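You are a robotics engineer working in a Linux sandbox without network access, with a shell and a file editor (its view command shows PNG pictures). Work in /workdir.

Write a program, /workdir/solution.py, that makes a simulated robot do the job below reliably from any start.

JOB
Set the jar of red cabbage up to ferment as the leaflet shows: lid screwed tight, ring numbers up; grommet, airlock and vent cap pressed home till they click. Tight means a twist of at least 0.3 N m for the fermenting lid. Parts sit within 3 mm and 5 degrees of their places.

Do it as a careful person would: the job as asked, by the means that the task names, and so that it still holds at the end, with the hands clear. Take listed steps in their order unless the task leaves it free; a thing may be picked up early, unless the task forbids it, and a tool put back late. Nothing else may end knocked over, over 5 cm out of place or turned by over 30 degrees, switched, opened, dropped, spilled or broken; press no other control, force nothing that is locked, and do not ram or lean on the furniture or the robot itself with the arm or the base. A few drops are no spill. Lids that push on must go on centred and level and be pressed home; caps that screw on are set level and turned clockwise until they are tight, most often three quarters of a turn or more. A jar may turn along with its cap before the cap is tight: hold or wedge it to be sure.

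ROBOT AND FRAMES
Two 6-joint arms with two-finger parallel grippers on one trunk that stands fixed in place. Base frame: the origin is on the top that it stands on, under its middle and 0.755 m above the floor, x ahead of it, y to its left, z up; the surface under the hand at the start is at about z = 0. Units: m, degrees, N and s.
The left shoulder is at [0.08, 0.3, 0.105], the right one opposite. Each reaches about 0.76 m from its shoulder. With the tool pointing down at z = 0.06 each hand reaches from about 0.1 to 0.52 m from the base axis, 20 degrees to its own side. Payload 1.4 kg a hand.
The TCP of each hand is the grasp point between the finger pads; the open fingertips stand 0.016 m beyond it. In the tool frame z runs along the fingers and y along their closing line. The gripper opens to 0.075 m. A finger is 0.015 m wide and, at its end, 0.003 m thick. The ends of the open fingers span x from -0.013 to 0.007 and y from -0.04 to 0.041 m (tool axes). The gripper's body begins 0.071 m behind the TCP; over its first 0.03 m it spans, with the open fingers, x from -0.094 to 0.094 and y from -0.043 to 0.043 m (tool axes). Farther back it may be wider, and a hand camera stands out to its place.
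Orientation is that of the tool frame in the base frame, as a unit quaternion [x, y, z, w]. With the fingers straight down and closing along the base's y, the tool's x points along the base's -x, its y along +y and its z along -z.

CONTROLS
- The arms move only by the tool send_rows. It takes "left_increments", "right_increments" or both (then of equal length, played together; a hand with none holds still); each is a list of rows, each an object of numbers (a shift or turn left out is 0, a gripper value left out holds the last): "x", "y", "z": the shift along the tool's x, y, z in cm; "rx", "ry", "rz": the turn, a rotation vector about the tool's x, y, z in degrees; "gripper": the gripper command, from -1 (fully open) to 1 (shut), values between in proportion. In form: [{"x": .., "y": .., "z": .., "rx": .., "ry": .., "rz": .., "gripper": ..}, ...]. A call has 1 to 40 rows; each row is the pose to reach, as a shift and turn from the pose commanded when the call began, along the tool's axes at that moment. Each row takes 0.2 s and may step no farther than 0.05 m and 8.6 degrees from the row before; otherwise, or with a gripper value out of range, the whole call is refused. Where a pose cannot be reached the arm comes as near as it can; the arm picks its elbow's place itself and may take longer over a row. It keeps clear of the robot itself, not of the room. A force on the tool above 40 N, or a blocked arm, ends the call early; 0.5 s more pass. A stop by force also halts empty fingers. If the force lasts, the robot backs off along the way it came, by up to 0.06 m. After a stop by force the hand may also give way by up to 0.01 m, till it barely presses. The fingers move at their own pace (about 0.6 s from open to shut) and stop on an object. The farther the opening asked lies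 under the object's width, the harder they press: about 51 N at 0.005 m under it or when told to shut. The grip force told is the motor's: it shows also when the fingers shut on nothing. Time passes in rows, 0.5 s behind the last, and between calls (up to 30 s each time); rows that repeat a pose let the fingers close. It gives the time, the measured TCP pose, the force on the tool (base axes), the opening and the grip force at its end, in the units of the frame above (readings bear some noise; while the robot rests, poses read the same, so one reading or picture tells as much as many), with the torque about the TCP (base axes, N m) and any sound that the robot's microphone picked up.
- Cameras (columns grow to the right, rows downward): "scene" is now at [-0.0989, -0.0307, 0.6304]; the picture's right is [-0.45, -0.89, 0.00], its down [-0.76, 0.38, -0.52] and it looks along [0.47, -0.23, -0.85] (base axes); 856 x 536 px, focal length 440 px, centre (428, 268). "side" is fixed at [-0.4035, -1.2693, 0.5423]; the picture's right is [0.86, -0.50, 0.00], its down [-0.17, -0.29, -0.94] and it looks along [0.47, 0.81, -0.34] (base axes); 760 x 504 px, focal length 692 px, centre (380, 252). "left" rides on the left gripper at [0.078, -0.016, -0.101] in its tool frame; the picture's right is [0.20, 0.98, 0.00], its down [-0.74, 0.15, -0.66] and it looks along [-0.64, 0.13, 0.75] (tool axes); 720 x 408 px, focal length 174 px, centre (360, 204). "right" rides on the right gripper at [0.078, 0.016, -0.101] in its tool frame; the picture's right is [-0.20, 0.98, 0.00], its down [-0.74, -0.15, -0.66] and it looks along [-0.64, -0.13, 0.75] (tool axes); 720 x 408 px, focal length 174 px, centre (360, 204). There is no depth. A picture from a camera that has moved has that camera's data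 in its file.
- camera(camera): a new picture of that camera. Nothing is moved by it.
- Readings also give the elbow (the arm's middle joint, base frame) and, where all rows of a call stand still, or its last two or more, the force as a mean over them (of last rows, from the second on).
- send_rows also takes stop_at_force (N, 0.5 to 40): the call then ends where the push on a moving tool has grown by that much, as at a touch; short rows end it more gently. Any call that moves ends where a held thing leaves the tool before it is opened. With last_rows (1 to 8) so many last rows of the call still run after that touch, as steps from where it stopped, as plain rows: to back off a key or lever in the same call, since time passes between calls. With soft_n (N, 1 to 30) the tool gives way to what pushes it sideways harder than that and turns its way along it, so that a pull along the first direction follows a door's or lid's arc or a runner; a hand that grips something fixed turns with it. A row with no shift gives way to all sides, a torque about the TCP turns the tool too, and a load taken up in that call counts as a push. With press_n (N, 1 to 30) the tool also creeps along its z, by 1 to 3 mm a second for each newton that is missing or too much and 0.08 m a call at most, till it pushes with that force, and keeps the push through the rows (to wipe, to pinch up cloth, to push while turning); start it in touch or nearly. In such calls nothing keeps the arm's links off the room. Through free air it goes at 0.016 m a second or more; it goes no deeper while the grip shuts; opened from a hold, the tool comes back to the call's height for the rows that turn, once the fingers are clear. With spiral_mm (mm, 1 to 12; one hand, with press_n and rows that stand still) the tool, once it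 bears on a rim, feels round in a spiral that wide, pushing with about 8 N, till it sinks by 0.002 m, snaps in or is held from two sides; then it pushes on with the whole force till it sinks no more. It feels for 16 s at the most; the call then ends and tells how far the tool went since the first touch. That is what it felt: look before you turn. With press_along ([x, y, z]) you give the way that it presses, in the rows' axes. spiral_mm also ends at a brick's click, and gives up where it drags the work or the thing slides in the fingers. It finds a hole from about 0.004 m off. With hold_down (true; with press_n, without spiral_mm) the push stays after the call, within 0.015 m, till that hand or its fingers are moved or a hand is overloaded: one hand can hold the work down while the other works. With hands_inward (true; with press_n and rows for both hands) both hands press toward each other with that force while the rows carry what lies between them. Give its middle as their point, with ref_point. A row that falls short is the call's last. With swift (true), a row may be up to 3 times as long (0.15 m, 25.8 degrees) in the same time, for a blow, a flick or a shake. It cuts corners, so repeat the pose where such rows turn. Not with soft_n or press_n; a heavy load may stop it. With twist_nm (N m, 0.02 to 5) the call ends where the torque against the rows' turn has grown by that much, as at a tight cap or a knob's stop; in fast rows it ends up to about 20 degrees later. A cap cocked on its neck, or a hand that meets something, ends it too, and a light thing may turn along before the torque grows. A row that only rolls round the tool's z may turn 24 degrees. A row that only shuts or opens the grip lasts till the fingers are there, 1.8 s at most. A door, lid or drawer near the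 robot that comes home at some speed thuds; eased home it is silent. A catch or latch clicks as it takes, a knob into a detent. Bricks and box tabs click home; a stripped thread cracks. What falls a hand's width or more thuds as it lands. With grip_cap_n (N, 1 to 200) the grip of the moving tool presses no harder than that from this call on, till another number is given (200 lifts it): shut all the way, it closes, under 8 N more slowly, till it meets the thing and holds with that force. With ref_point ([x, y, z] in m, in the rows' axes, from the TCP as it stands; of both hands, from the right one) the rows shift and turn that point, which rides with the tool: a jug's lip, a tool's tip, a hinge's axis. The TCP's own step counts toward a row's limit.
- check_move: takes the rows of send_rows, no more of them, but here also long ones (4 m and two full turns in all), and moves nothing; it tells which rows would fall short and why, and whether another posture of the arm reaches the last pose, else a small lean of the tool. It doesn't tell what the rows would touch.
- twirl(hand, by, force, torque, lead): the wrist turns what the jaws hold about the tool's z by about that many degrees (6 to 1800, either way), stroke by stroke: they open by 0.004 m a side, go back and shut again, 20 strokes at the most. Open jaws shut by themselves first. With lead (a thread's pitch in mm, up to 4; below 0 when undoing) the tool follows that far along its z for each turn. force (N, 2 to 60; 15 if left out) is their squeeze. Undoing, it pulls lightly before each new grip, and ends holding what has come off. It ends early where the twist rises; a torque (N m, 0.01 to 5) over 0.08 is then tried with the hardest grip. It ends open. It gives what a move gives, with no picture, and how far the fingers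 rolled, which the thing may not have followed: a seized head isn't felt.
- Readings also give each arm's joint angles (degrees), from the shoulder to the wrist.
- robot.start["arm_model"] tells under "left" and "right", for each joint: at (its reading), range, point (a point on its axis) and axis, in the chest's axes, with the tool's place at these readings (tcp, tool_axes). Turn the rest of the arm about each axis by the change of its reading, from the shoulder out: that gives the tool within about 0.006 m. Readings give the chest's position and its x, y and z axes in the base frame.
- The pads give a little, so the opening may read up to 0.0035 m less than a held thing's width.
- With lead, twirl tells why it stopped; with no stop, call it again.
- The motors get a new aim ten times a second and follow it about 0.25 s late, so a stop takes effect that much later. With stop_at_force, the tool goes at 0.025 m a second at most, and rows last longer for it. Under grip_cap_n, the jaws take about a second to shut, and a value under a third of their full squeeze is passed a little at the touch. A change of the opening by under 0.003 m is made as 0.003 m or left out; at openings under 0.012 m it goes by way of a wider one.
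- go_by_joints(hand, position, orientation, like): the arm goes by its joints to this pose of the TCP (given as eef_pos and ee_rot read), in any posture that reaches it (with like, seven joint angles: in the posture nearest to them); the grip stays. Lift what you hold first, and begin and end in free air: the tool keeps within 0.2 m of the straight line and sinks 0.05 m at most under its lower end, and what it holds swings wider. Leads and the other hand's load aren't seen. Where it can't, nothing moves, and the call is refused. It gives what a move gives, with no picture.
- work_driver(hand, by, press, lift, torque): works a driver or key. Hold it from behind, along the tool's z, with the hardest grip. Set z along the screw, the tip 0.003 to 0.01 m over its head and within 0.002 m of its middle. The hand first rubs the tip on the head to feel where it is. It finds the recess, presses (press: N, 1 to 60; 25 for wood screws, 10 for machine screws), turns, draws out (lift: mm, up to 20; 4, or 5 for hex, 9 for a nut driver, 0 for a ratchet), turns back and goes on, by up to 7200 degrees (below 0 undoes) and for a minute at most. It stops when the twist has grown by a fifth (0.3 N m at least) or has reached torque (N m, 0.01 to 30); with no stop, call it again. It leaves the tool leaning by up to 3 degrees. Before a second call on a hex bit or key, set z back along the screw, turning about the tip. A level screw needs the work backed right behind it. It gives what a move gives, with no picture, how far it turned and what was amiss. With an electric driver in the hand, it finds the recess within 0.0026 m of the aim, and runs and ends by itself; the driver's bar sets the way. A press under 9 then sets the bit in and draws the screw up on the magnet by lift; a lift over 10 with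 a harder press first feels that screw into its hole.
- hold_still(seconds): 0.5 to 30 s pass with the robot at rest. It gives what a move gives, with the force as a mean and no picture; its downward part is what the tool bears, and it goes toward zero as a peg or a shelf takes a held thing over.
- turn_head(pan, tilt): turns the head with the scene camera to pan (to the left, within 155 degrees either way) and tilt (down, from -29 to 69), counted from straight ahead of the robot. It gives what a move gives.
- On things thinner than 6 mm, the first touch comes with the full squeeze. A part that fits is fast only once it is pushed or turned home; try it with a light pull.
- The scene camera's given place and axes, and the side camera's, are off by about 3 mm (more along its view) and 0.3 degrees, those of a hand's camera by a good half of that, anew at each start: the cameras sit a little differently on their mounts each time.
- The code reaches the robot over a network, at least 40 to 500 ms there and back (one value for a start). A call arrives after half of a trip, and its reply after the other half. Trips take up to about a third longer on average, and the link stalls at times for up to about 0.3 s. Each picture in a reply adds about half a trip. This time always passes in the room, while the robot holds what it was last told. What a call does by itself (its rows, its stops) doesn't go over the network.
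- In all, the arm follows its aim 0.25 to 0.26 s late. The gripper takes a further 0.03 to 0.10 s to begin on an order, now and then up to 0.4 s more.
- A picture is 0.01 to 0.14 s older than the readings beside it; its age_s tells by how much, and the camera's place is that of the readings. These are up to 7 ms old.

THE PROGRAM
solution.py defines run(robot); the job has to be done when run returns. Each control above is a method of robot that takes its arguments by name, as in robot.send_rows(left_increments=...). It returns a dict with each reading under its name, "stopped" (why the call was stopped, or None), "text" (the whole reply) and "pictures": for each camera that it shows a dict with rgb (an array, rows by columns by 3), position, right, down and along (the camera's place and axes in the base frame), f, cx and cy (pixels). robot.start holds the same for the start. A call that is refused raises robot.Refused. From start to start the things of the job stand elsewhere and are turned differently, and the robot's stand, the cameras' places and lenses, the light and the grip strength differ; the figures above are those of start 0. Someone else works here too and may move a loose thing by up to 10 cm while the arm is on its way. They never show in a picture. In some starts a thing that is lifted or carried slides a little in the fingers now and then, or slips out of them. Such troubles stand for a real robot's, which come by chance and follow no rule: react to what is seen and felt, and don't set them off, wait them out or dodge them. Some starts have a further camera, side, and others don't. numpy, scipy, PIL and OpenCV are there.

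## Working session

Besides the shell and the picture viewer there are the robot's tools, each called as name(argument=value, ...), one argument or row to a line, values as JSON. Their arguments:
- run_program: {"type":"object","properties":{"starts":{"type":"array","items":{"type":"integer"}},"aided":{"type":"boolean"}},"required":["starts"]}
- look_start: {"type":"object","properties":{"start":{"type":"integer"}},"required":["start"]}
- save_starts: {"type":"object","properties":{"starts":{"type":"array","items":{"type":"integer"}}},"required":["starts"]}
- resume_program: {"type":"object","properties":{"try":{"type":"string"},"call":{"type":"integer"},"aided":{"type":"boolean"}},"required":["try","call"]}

Start 0 reads:
clock: 0.0
left_eef_pos: [0.3967, 0.2959, 0.1209]
left_ee_rot: [0.0, 1.0, -0.003, -0.003]
left_wrist_force: [-0.4, -0.2, -0.5]
left_moment: [-0.01, -0.01, -0.01]
left_grip_width: 0.075
left_grasp_force: 0.1
left_joint angles: [0.5, 24.9, 0.0, 75.2, 80.4, 89.7, 0.5]
left_elbow: [0.1908, 0.299, 0.3449]
right_eef_pos: [0.397, -0.2958, 0.1242]
right_ee_rot: [0.001, 1.0, 0.003, -0.008]
right_wrist_force: [0.0, -0.6, 0.5]
right_moment: [0.01, 0.03, -0.01]
right_grip_width: 0.075
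right_grasp_force: 0.0
right_joint angles: [0.5, 25.5, 0.0, 73.6, 81.8, 89.6, 0.6]
right_elbow: [0.1941, -0.2991, 0.343]
chest position: [0.0001, -0.0001, 0.1051]
chest axes: [[1.0, 0.0, 0.0], [0.0, 1.0, 0.0], [0.0, 0.0, 1.0]]
head pan, tilt: [-26.7, 58.4]
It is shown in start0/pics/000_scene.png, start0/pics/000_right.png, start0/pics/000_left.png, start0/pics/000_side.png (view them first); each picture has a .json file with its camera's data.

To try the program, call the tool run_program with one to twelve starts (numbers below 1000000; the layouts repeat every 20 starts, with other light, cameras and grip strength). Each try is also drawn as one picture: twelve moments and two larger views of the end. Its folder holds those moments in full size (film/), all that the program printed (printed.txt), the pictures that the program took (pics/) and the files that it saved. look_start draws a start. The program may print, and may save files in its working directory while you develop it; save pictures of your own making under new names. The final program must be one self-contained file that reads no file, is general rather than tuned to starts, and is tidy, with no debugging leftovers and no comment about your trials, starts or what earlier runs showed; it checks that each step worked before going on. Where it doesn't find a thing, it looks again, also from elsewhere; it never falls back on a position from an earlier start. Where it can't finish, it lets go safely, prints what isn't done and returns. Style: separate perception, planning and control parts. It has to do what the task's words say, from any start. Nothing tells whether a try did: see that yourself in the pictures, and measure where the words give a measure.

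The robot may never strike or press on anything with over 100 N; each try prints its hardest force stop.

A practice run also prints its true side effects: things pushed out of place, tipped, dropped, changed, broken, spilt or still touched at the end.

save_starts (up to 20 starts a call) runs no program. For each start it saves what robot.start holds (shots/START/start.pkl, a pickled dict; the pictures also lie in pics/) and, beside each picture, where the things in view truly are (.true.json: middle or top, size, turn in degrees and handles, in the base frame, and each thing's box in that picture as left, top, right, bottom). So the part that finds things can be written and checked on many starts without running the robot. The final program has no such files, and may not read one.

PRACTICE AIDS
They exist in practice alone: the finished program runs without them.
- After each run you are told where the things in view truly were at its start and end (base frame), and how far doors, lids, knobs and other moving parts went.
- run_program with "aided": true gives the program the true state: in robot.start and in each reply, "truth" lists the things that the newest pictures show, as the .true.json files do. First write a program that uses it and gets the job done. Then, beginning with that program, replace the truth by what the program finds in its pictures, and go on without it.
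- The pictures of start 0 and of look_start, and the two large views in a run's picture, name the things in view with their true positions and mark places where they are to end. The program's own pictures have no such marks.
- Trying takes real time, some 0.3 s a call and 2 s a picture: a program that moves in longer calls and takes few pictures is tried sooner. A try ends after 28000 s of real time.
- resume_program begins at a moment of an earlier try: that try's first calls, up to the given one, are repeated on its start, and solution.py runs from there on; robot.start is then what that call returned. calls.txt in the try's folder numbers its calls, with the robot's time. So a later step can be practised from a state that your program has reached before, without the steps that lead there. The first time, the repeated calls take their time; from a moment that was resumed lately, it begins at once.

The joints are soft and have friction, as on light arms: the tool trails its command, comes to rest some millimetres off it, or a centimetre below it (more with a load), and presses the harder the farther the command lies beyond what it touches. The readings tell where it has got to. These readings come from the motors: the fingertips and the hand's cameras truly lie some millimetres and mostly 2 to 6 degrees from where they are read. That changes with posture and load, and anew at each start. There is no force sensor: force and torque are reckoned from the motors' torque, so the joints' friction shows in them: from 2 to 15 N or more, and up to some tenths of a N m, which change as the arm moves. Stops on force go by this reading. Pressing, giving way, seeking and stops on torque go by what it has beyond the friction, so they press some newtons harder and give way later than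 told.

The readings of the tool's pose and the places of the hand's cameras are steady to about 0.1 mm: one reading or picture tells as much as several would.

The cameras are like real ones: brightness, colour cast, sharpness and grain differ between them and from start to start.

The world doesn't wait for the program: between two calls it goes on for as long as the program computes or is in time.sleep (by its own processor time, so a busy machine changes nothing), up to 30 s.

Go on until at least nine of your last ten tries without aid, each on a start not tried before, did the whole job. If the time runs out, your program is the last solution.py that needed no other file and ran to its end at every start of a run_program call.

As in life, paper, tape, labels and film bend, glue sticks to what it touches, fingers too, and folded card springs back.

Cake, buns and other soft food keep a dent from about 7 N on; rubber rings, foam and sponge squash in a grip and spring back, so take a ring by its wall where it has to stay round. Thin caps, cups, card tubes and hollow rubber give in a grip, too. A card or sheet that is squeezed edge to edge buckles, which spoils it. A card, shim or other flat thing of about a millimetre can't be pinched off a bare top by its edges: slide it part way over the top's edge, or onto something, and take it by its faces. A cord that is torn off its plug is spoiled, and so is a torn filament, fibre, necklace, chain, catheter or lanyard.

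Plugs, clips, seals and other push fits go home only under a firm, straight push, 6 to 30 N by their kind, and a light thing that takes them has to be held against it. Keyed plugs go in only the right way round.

```bash
cd /workdir; ls -laR . | head -50; cat start0/pics/*.json; nproc; free -g; python3 -c "import cv2, scipy, numpy; print(cv2.__version__, scipy.__version__, numpy.__version__)"; pip list 2>/dev/null
```

```text
.:
total 16
drwxr-xr-x  4 agent agent 4096 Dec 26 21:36 .
drwxr-xr-x 22 root  root  4096 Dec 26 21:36 ..
drwxr-xr-x  2 agent agent 4096 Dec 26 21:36 pics
drwxr-xr-x  3 agent agent 4096 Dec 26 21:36 start0

./pics:
total 8
drwxr-xr-x 2 agent agent 4096 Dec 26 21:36 .
drwxr-xr-x 4 agent agent 4096 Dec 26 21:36 ..

./start0:
total 12
drwxr-xr-x 3 agent agent 4096 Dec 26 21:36 .
drwxr-xr-x 4 agent agent 4096 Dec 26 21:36 ..
drwxr-xr-x 2 agent agent 4096 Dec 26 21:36 pics

./start0/pics:
total 1996
drwxr-xr-x 2 agent agent   4096 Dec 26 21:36 .
drwxr-xr-x 3 agent agent   4096 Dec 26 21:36 ..
-rw-r--r-- 1 agent agent    194 Jan  1  1970 000_left.json
-rw-r--r-- 1 agent agent 411878 Jan  1  1970 000_left.png
-rw-r--r-- 1 agent agent    200 Jan  1  1970 000_right.json
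-rw-r--r-- 1 agent agent 387218 Jan  1  1970 000_right.png
-rw-r--r-- 1 agent agent    199 Jan  1  1970 000_scene.json
-rw-r--r-- 1 agent agent 618805 Jan  1  1970 000_scene.png
-rw-r--r-- 1 agent agent    200 Jan  1  1970 000_side.json
-rw-r--r-- 1 agent agent 590626 Jan  1  1970 000_side.png
{"position": [0.3202, 0.28, 0.2226], "right": [-0.2033, 0.9791, -0.0052], "down": [0.7444, 0.158, 0.6488], "along": [0.6361, 0.128, -0.761], "f": 173.8, "cx": 360.0, "cy": 204.0, "age_s": 0.029}{"position": [0.3199, -0.2803, 0.2266], "right": [0.2058, 0.9786, 0.0014], "down": [0.7491, -0.1585, 0.6433], "along": [0.6296, -0.1313, -0.7656], "f": 173.8, "cx": 360.0, "cy": 204.0, "age_s": 0.028}{"position": [-0.0989, -0.0307, 0.6304], "right": [-0.449, -0.8935, 0.0], "down": [-0.7614, 0.3826, -0.5234], "along": [0.4677, -0.235, -0.8521], "f": 439.8, "cx": 428.0, "cy": 268.0, "age_s": 0.021}{"position": [-0.4035, -1.2693, 0.5423], "right": [0.8642, -0.5032, 0.0], "down": [-0.1707, -0.2932, -0.9407], "along": [0.4733, 0.8129, -0.3392], "f": 692.4, "cx": 380.0, "cy": 252.0, "age_s": 0.038}2
               total        used        free      shared  buff/cache   available
Mem:               3           0           3           0           0           3
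Swap:              0           0           0
4.12.0 1.16.1 2.3.5
```

View /workdir/start0/pics/000_scene.png

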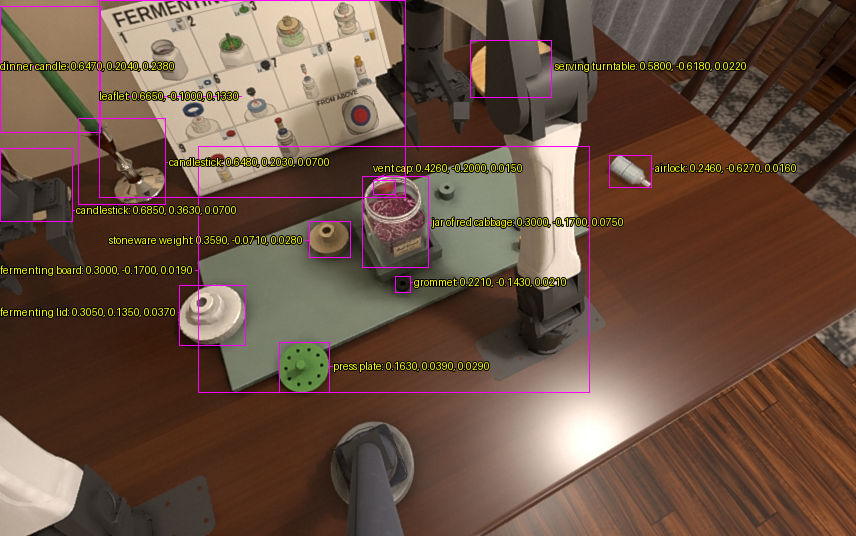

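View /workdir/start0/pics/000_right.png

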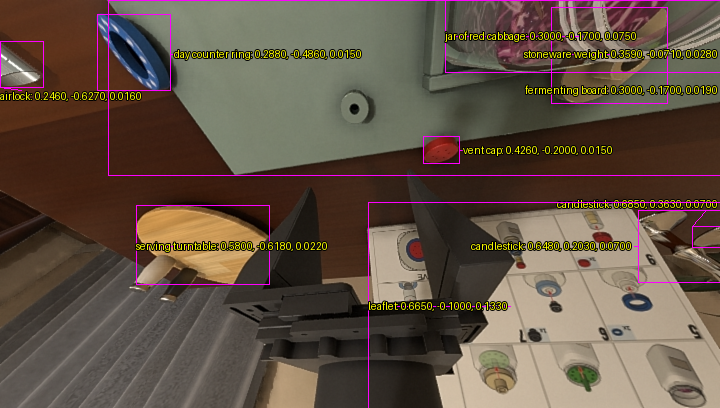

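View /workdir/start0/pics/000_left.png

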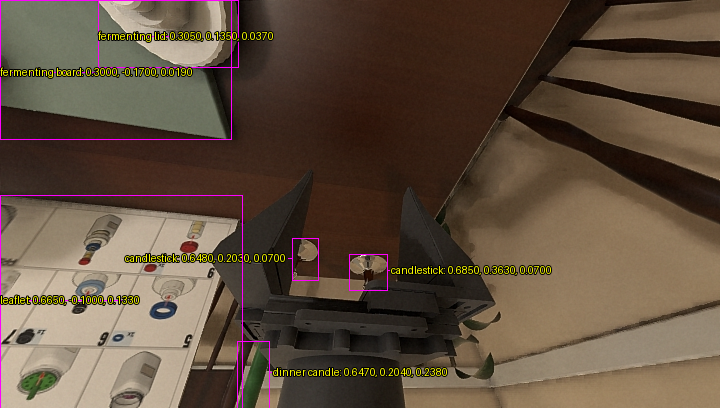

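View /workdir/start0/pics/000_side.png

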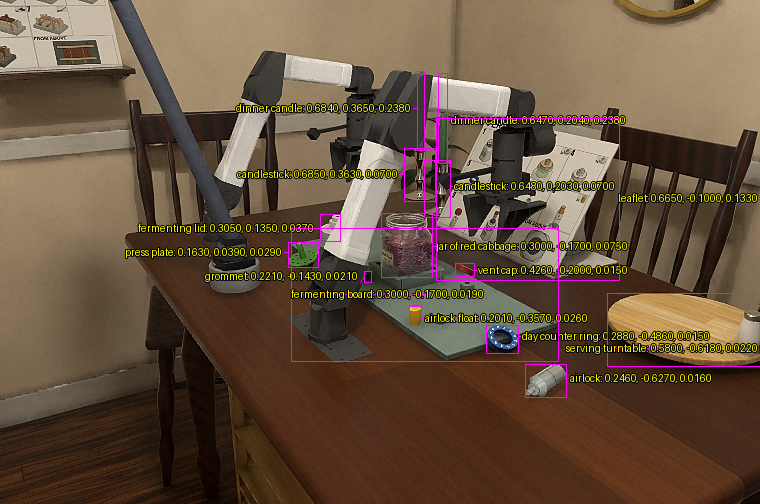

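save_starts(
  starts=[0,1,2,3,4,5,6,7,8,9,10,11,12,13,14,15,16,17,18,19],
)

```text
shots/0: start.pkl, pics/000_scene.true.json, pics/000_right.true.json, pics/000_left.true.json, pics/000_side.true.json
shots/1: start.pkl, pics/000_scene.true.json, pics/000_right.true.json, pics/000_left.true.json, pics/000_side.true.json
shots/2: start.pkl, pics/000_scene.true.json, pics/000_right.true.json, pics/000_left.true.json, pics/000_side.true.json
shots/3: start.pkl, pics/000_scene.true.json, pics/000_right.true.json, pics/000_left.true.json, pics/000_side.true.json
shots/4: start.pkl, pics/000_scene.true.json, pics/000_right.true.json, pics/000_left.true.json, pics/000_side.true.json
shots/5: start.pkl, pics/000_scene.true.json, pics/000_right.true.json, pics/000_left.true.json, pics/000_side.true.json
shots/6: start.pkl, pics/000_scene.true.json, pics/000_right.true.json, pics/000_left.true.json, pics/000_side.true.json
shots/7: start.pkl, pics/000_scene.true.json, pics/000_right.true.json, pics/000_left.true.json, pics/000_side.true.json
shots/8: start.pkl, pics/000_scene.true.json, pics/000_right.true.json, pics/000_left.true.json, pics/000_side.true.json
shots/9: start.pkl, pics/000_scene.true.json, pics/000_right.true.json, pics/000_left.true.json, pics/000_side.true.json
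shots/10: start.pkl, pics/000_scene.true.json, pics/000_right.true.json, pics/000_left.true.json, pics/000_side.true.json
shots/11: start.pkl, pics/000_scene.true.json, pics/000_right.true.json, pics/000_left.true.json, pics/000_side.true.json
shots/12: start.pkl, pics/000_scene.true.json, pics/000_right.true.json, pics/000_left.true.json, pics/000_side.true.json
shots/13: start.pkl, pics/000_scene.true.json, pics/000_right.true.json, pics/000_left.true.json, pics/000_side.true.json
shots/14: start.pkl, pics/000_scene.true.json, pics/000_right.true.json, pics/000_left.true.json, pics/000_side.true.json
shots/15: start.pkl, pics/000_scene.true.json, pics/000_right.true.json, pics/000_left.true.json, pics/000_side.true.json
shots/16: start.pkl, pics/000_scene.true.json, pics/000_right.true.json, pics/000_left.true.json, pics/000_side.true.json
shots/17: start.pkl, pics/000_scene.true.json, pics/000_right.true.json, pics/000_left.true.json, pics/000_side.true.json
shots/18: start.pkl, pics/000_scene.true.json, pics/000_right.true.json, pics/000_left.true.json, pics/000_side.true.json
shots/19: start.pkl, pics/000_scene.true.json, pics/000_right.true.json, pics/000_left.true.json, pics/000_side.true.json
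```

```bash
cd /workdir; ls -R shots/0 shots/1; cat shots/0/pics/000_scene.true.json; echo; cat shots/0/pics/000_side.true.json; python3 -c "
import pickle
d=pickle.load(open('shots/0/start.pkl','rb'))
for k,v in d.items():
    if k=='pictures':
        for c,p in v.items(): print(c,{a:(b if a!='rgb' else b.shape) for a,b in p.items()})
    else: print(k,repr(v))
"
```

```text
shots/0:
pics
start.pkl

shots/0/pics:
000_left.json
000_left.png
000_left.true.json
000_right.json
000_right.png
000_right.true.json
000_scene.json
000_scene.png
000_scene.true.json
000_side.json
000_side.png
000_side.true.json

shots/1:
pics
start.pkl

shots/1/pics:
000_left.json
000_left.png
000_left.true.json
000_right.json
000_right.png
000_right.true.json
000_scene.json
000_scene.png
000_scene.true.json
000_side.json
000_side.png
000_side.true.json
{"time_s": 0.0, "things": [{"name": "press plate", "centre": [0.163, 0.039, 0.029], "size": [0.07, 0.07, 0.042], "yaw": 141.0, "tilt": 15, "foot_top_z": [-0.004, 0.063], "box": [279, 342, 329, 392]}, {"name": "stoneware weight", "centre": [0.359, -0.071, 0.028], "size": [0.066, 0.066, 0.031], "yaw": 69.0, "tilt": 0, "foot_top_z": [0.012, 0.043], "box": [309, 221, 350, 257]}, {"name": "day counter ring", "centre": [0.288, -0.486, 0.015], "size": [0.052, 0.052, 0.01], "yaw": 140.0, "tilt": 24, "foot_top_z": [-0.005, 0.035]}, {"name": "airlock float", "centre": [0.201, -0.357, 0.026], "size": [0.02, 0.02, 0.028], "yaw": -103.0, "tilt": 0, "foot_top_z": [0.012, 0.04]}, {"name": "fermenting lid", "centre": [0.305, 0.135, 0.037], "size": [0.091, 0.089, 0.049], "yaw": -39.0, "tilt": 0, "foot_top_z": [0.012, 0.061], "box": [179, 285, 245, 345]}, {"name": "grommet", "centre": [0.221, -0.143, 0.021], "size": [0.024, 0.023, 0.017], "yaw": 6.0, "tilt": 0, "foot_top_z":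 [0.012, 0.029], "box": [395, 276, 410, 292]}, {"name": "airlock", "centre": [0.246, -0.627, 0.016], "size": [0.032, 0.032, 0.077], "yaw": -76.0, "tilt": 90, "foot_top_z": [-0.003, 0.036], "box": [609, 155, 651, 187]}, {"name": "vent cap", "centre": [0.426, -0.2, 0.015], "size": [0.04, 0.04, 0.011], "yaw": -26.0, "tilt": 31, "foot_top_z": [-0.003, 0.033], "box": [373, 180, 395, 194]}, {"name": "jar of red cabbage", "centre": [0.3, -0.17, 0.075], "size": [0.088, 0.088, 0.125], "yaw": -90.0, "tilt": 0, "foot_top_z": [0.012, 0.137], "box": [362, 176, 428, 267]}, {"name": "fermenting board", "centre": [0.3, -0.17, 0.019], "size": [0.62, 0.24, 0.038], "yaw": -90.0, "tilt": 0, "foot_top_z": [0.0, 0.038], "box": [198, 146, 589, 392]}, {"name": "candlestick", "centre": [0.648, 0.203, 0.07], "size": [0.09, 0.09, 0.14], "yaw": -88.0, "tilt": 0, "foot_top_z": [0.0, 0.14], "box": [78, 118, 165, 204]}, {"name": "dinner candle", "centre": [0.647, 0.204, 0.238], "size": [0.241, 0.021, 0.022], "yaw": 97.0, "tilt": 92, "foot_top_z": [0.117, 0.359], "box": [0, 6, 100, 132]}, {"name": "candlestick", "centre": [0.685, 0.363, 0.07], "size": [0.09, 0.09, 0.14], "yaw": -95.0, "tilt": 0, "foot_top_z": [0.0, 0.14], "box": [0, 148, 72, 221]}, {"name": "dinner candle", "centre": [0.684, 0.365, 0.238], "size": [0.241, 0.021, 0.022], "yaw": 89.0, "tilt": 92, "foot_top_z": [0.117, 0.359]}, {"name": "leaflet", "centre": [0.665, -0.1, 0.133], "size": [0.42, 0.193, 0.265], "yaw": -90.0, "tilt": 0, "foot_top_z": [0.0, 0.265], "box": [99, 0, 405, 197]}, {"name": "serving turntable", "centre": [0.58, -0.618, 0.022], "moves": "turns", "axis": [0.0, 0.0, 1.0], "pivot": [0.58, -0.618, 0.016], "now": -0.0, "shut_open": [0.0, 360.0], "box": [470, 40, 551, 97]}]}
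{"time_s": 0.0, "things": [{"name": "press plate", "centre": [0.163, 0.039, 0.029], "size": [0.07, 0.07, 0.042], "yaw": 141.0, "tilt": 15, "foot_top_z": [-0.004, 0.063], "box": [288, 242, 318, 267]}, {"name": "stoneware weight", "centre": [0.359, -0.071, 0.028], "size": [0.066, 0.066, 0.031], "yaw": 69.0, "tilt": 0, "foot_top_z": [0.012, 0.043]}, {"name": "day counter ring", "centre": [0.288, -0.486, 0.015], "size": [0.052, 0.052, 0.01], "yaw": 140.0, "tilt": 24, "foot_top_z": [-0.005, 0.035], "box": [486, 325, 518, 353]}, {"name": "airlock float", "centre": [0.201, -0.357, 0.026], "size": [0.02, 0.02, 0.028], "yaw": -103.0, "tilt": 0, "foot_top_z": [0.012, 0.04], "box": [409, 306, 421, 325]}, {"name": "fermenting lid", "centre": [0.305, 0.135, 0.037], "size": [0.091, 0.089, 0.049], "yaw": -39.0, "tilt": 0, "foot_top_z": [0.012, 0.061], "box": [320, 214, 340, 241]}, {"name": "grommet", "centre": [0.221, -0.143, 0.021], "size": [0.024, 0.023, 0.017], "yaw": 6.0, "tilt": 0, "foot_top_z": [0.012, 0.029], "box": [364, 271, 371, 282]}, {"name": "airlock", "centre": [0.246, -0.627, 0.016], "size": [0.032, 0.032, 0.077], "yaw": -76.0, "tilt": 90, "foot_top_z": [-0.003, 0.036], "box": [525, 364, 566, 397]}, {"name": "vent cap", "centre": [0.426, -0.2, 0.015], "size": [0.04, 0.04, 0.011], "yaw": -26.0, "tilt": 31, "foot_top_z": [-0.003, 0.033], "box": [455, 263, 474, 276]}, {"name": "jar of red cabbage", "centre": [0.3, -0.17, 0.075], "size": [0.088, 0.088, 0.125], "yaw": -90.0, "tilt": 0, "foot_top_z": [0.012, 0.137], "box": [381, 213, 432, 277]}, {"name": "fermenting board", "centre": [0.3, -0.17, 0.019], "size": [0.62, 0.24, 0.038], "yaw": -90.0, "tilt": 0, "foot_top_z": [0.0, 0.038], "box": [291, 228, 558, 361]}, {"name": "candlestick", "centre": [0.648, 0.203, 0.07], "size":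 [0.09, 0.09, 0.14], "yaw": -88.0, "tilt": 0, "foot_top_z": [0.0, 0.14], "box": [424, 160, 450, 217]}, {"name": "dinner candle", "centre": [0.647, 0.204, 0.238], "size": [0.241, 0.021, 0.022], "yaw": 97.0, "tilt": 92, "foot_top_z": [0.117, 0.359], "box": [438, 73, 447, 163]}, {"name": "candlestick", "centre": [0.685, 0.363, 0.07], "size": [0.09, 0.09, 0.14], "yaw": -95.0, "tilt": 0, "foot_top_z": [0.0, 0.14], "box": [404, 148, 435, 201]}, {"name": "dinner candle", "centre": [0.684, 0.365, 0.238], "size": [0.241, 0.021, 0.022], "yaw": 89.0, "tilt": 92, "foot_top_z": [0.117, 0.359], "box": [417, 71, 424, 150]}, {"name": "leaflet", "centre": [0.665, -0.1, 0.133], "size": [0.42, 0.193, 0.265], "yaw": -90.0, "tilt": 0, "foot_top_z": [0.0, 0.265], "box": [436, 118, 619, 280]}, {"name": "serving turntable", "centre": [0.58, -0.618, 0.022], "moves": "turns", "axis": [0.0, 0.0, 1.0], "pivot": [0.58, -0.618, 0.016], "now": -0.0, "shut_open": [0.0, 360.0], "box": [607, 293, 760, 366]}]}stopped None
text 'clock: 0.0\nleft_eef_pos: [0.3967, 0.2959, 0.1209]\nleft_ee_rot: [0.0, 1.0, -0.003, -0.003]\nleft_wrist_force: [-0.4, -0.2, -0.5]\nleft_moment: [-0.01, -0.01, -0.01]\nleft_grip_width: 0.075\nleft_grasp_force: 0.1\nleft_joint angles: [0.5, 24.9, 0.0, 75.2, 80.4, 89.7, 0.5]\nleft_elbow: [0.1908, 0.299, 0.3449]\nright_eef_pos: [0.397, -0.2958, 0.1242]\nright_ee_rot: [0.001, 1.0, 0.003, -0.008]\nright_wrist_force: [0.0, -0.6, 0.5]\nright_moment: [0.01, 0.03, -0.01]\nright_grip_width: 0.075\nright_grasp_force: 0.0\nright_joint angles: [0.5, 25.5, 0.0, 73.6, 81.8, 89.6, 0.6]\nright_elbow: [0.1941, -0.2991, 0.343]\nchest position: [0.0001, -0.0001, 0.1051]\nchest axes: [[1.0, 0.0, 0.0], [0.0, 1.0, 0.0], [0.0, 0.0, 1.0]]\nhead pan, tilt: [-26.7, 58.4]'
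clock 0.0
left_eef_pos [0.3967, 0.2959, 0.1209]
left_ee_rot [0.0, 1.0, -0.003, -0.003]
left_wrist_force [-0.4, -0.2, -0.5]
left_moment [-0.01, -0.01, -0.01]
left_grip_width 0.075
left_grasp_force 0.1
left_joint angles [0.5, 24.9, 0.0, 75.2, 80.4, 89.7, 0.5]
left_elbow [0.1908, 0.299, 0.3449]
right_eef_pos [0.397, -0.2958, 0.1242]
right_ee_rot [0.001, 1.0, 0.003, -0.008]
right_wrist_force [0.0, -0.6, 0.5]
right_moment [0.01, 0.03, -0.01]
right_grip_width 0.075
right_grasp_force 0.0
right_joint angles [0.5, 25.5, 0.0, 73.6, 81.8, 89.6, 0.6]
right_elbow [0.1941, -0.2991, 0.343]
chest position [0.0001, -0.0001, 0.1051]
chest axes [[1.0, 0.0, 0.0], [0.0, 1.0, 0.0], [0.0, 0.0, 1.0]]
head pan, tilt [-26.7, 58.4]
scene {'position': array([-0.0989, -0.0307,  0.6304]), 'right': array([-0.449 , -0.8935,  0.    ]), 'down': array([-0.7614,  0.3826, -0.5234]), 'along': array([ 0.4677, -0.235 , -0.8521]), 'f': 439.8, 'cx': 428.0, 'cy': 268.0, 'age_s': 0.021, 'rgb': (536, 856, 3)}
right {'position': array([ 0.3199, -0.2803,  0.2266]), 'right': array([0.2058, 0.9786, 0.0014]), 'down': array([ 0.7491, -0.1585,  0.6433]), 'along': array([ 0.6296, -0.1313, -0.7656]), 'f': 173.8, 'cx': 360.0, 'cy': 204.0, 'age_s': 0.028, 'rgb': (408, 720, 3)}
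left {'position': array([0.3202, 0.28  , 0.2226]), 'right': array([-0.2033,  0.9791, -0.0052]), 'down': array([0.7444, 0.158 , 0.6488]), 'along': array([ 0.6361,  0.128 , -0.761 ]), 'f': 173.8, 'cx': 360.0, 'cy': 204.0, 'age_s': 0.029, 'rgb': (408, 720, 3)}
side {'position': array([-0.4035, -1.2693,  0.5423]), 'right': array([ 0.8642, -0.5032,  0.    ]), 'down': array([-0.1707, -0.2932, -0.9407]), 'along': array([ 0.4733,  0.8129, -0.3392]), 'f': 692.4, 'cx': 380.0, 'cy': 252.0, 'age_s': 0.038, 'rgb': (504, 760, 3)}
arm_model {'left': {'at': [0.5, 24.85, 0.0, 75.21, 80.38, 89.67, 0.54], 'range': [[-148.0, 173.0], [-88.0, 118.0], [0.0, 0.0], [2.0, 175.0], [-88.0, 88.0], [2.0, 178.0], [-118.0, 118.0]], 'point': [[0.06, 0.3, -0.0409], [0.08, 0.2998, 0.0], [0.08, 0.2998, 0.0], [0.191, 0.2988, 0.2396], [0.4427, 0.2967, 0.2558], [0.4816, 0.2963, 0.1815], [0.4418, 0.2965, 0.1465]], 'axis': [[0.0, 0.0, -1.0], [0.0087, 1.0, 0.0], [0.0, 0.0, 0.0], [0.0087, 1.0, 0.0], [0.0087, 1.0, 0.0], [0.9999, -0.0087, -0.0077], [0.0078, 0.0058, 1.0]], 'slides': [False, False, False, False, False, False, False], 'tcp': [0.3968, 0.2957, 0.0159], 'tool_axes': [[-1.0, -0.0008, 0.0078], [-0.0009, 1.0, -0.0057], [-0.0078, -0.0058, -1.0]]}, 'right': {'at': [0.46, 25.47, 0.0, 73.63, 81.81, 89.62, 0.6], 'range': [[-148.0, 173.0], [-88.0, 118.0], [0.0, 0.0], [2.0, 175.0], [-88.0, 88.0], [2.0, 178.0], [-118.0, 118.0]], 'point': [[0.06, -0.3, -0.0409], [0.08, -0.2998, 0.0], [0.08, -0.2998, 0.0], [0.1935, -0.2989, 0.2384], [0.4449, -0.2969, 0.2589], [0.4832, -0.2966, 0.1843], [0.4432, -0.2967, 0.1496]], 'axis': [[0.0, 0.0, 1.0], [-0.008, 1.0, 0.0], [0.0, 0.0, 0.0], [-0.008, 1.0, 0.0], [-0.008, 1.0, 0.0], [-0.9998, -0.008, 0.0158], [-0.0158, 0.0065, -0.9999]], 'slides': [False, False, False, False, False, False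, False], 'tcp': [0.3971, -0.2957, 0.0193], 'tool_axes': [[-0.9999, 0.0025, 0.0158], [0.0026, 1.0, 0.0065], [-0.0158, 0.0065, -0.9999]]}}
```

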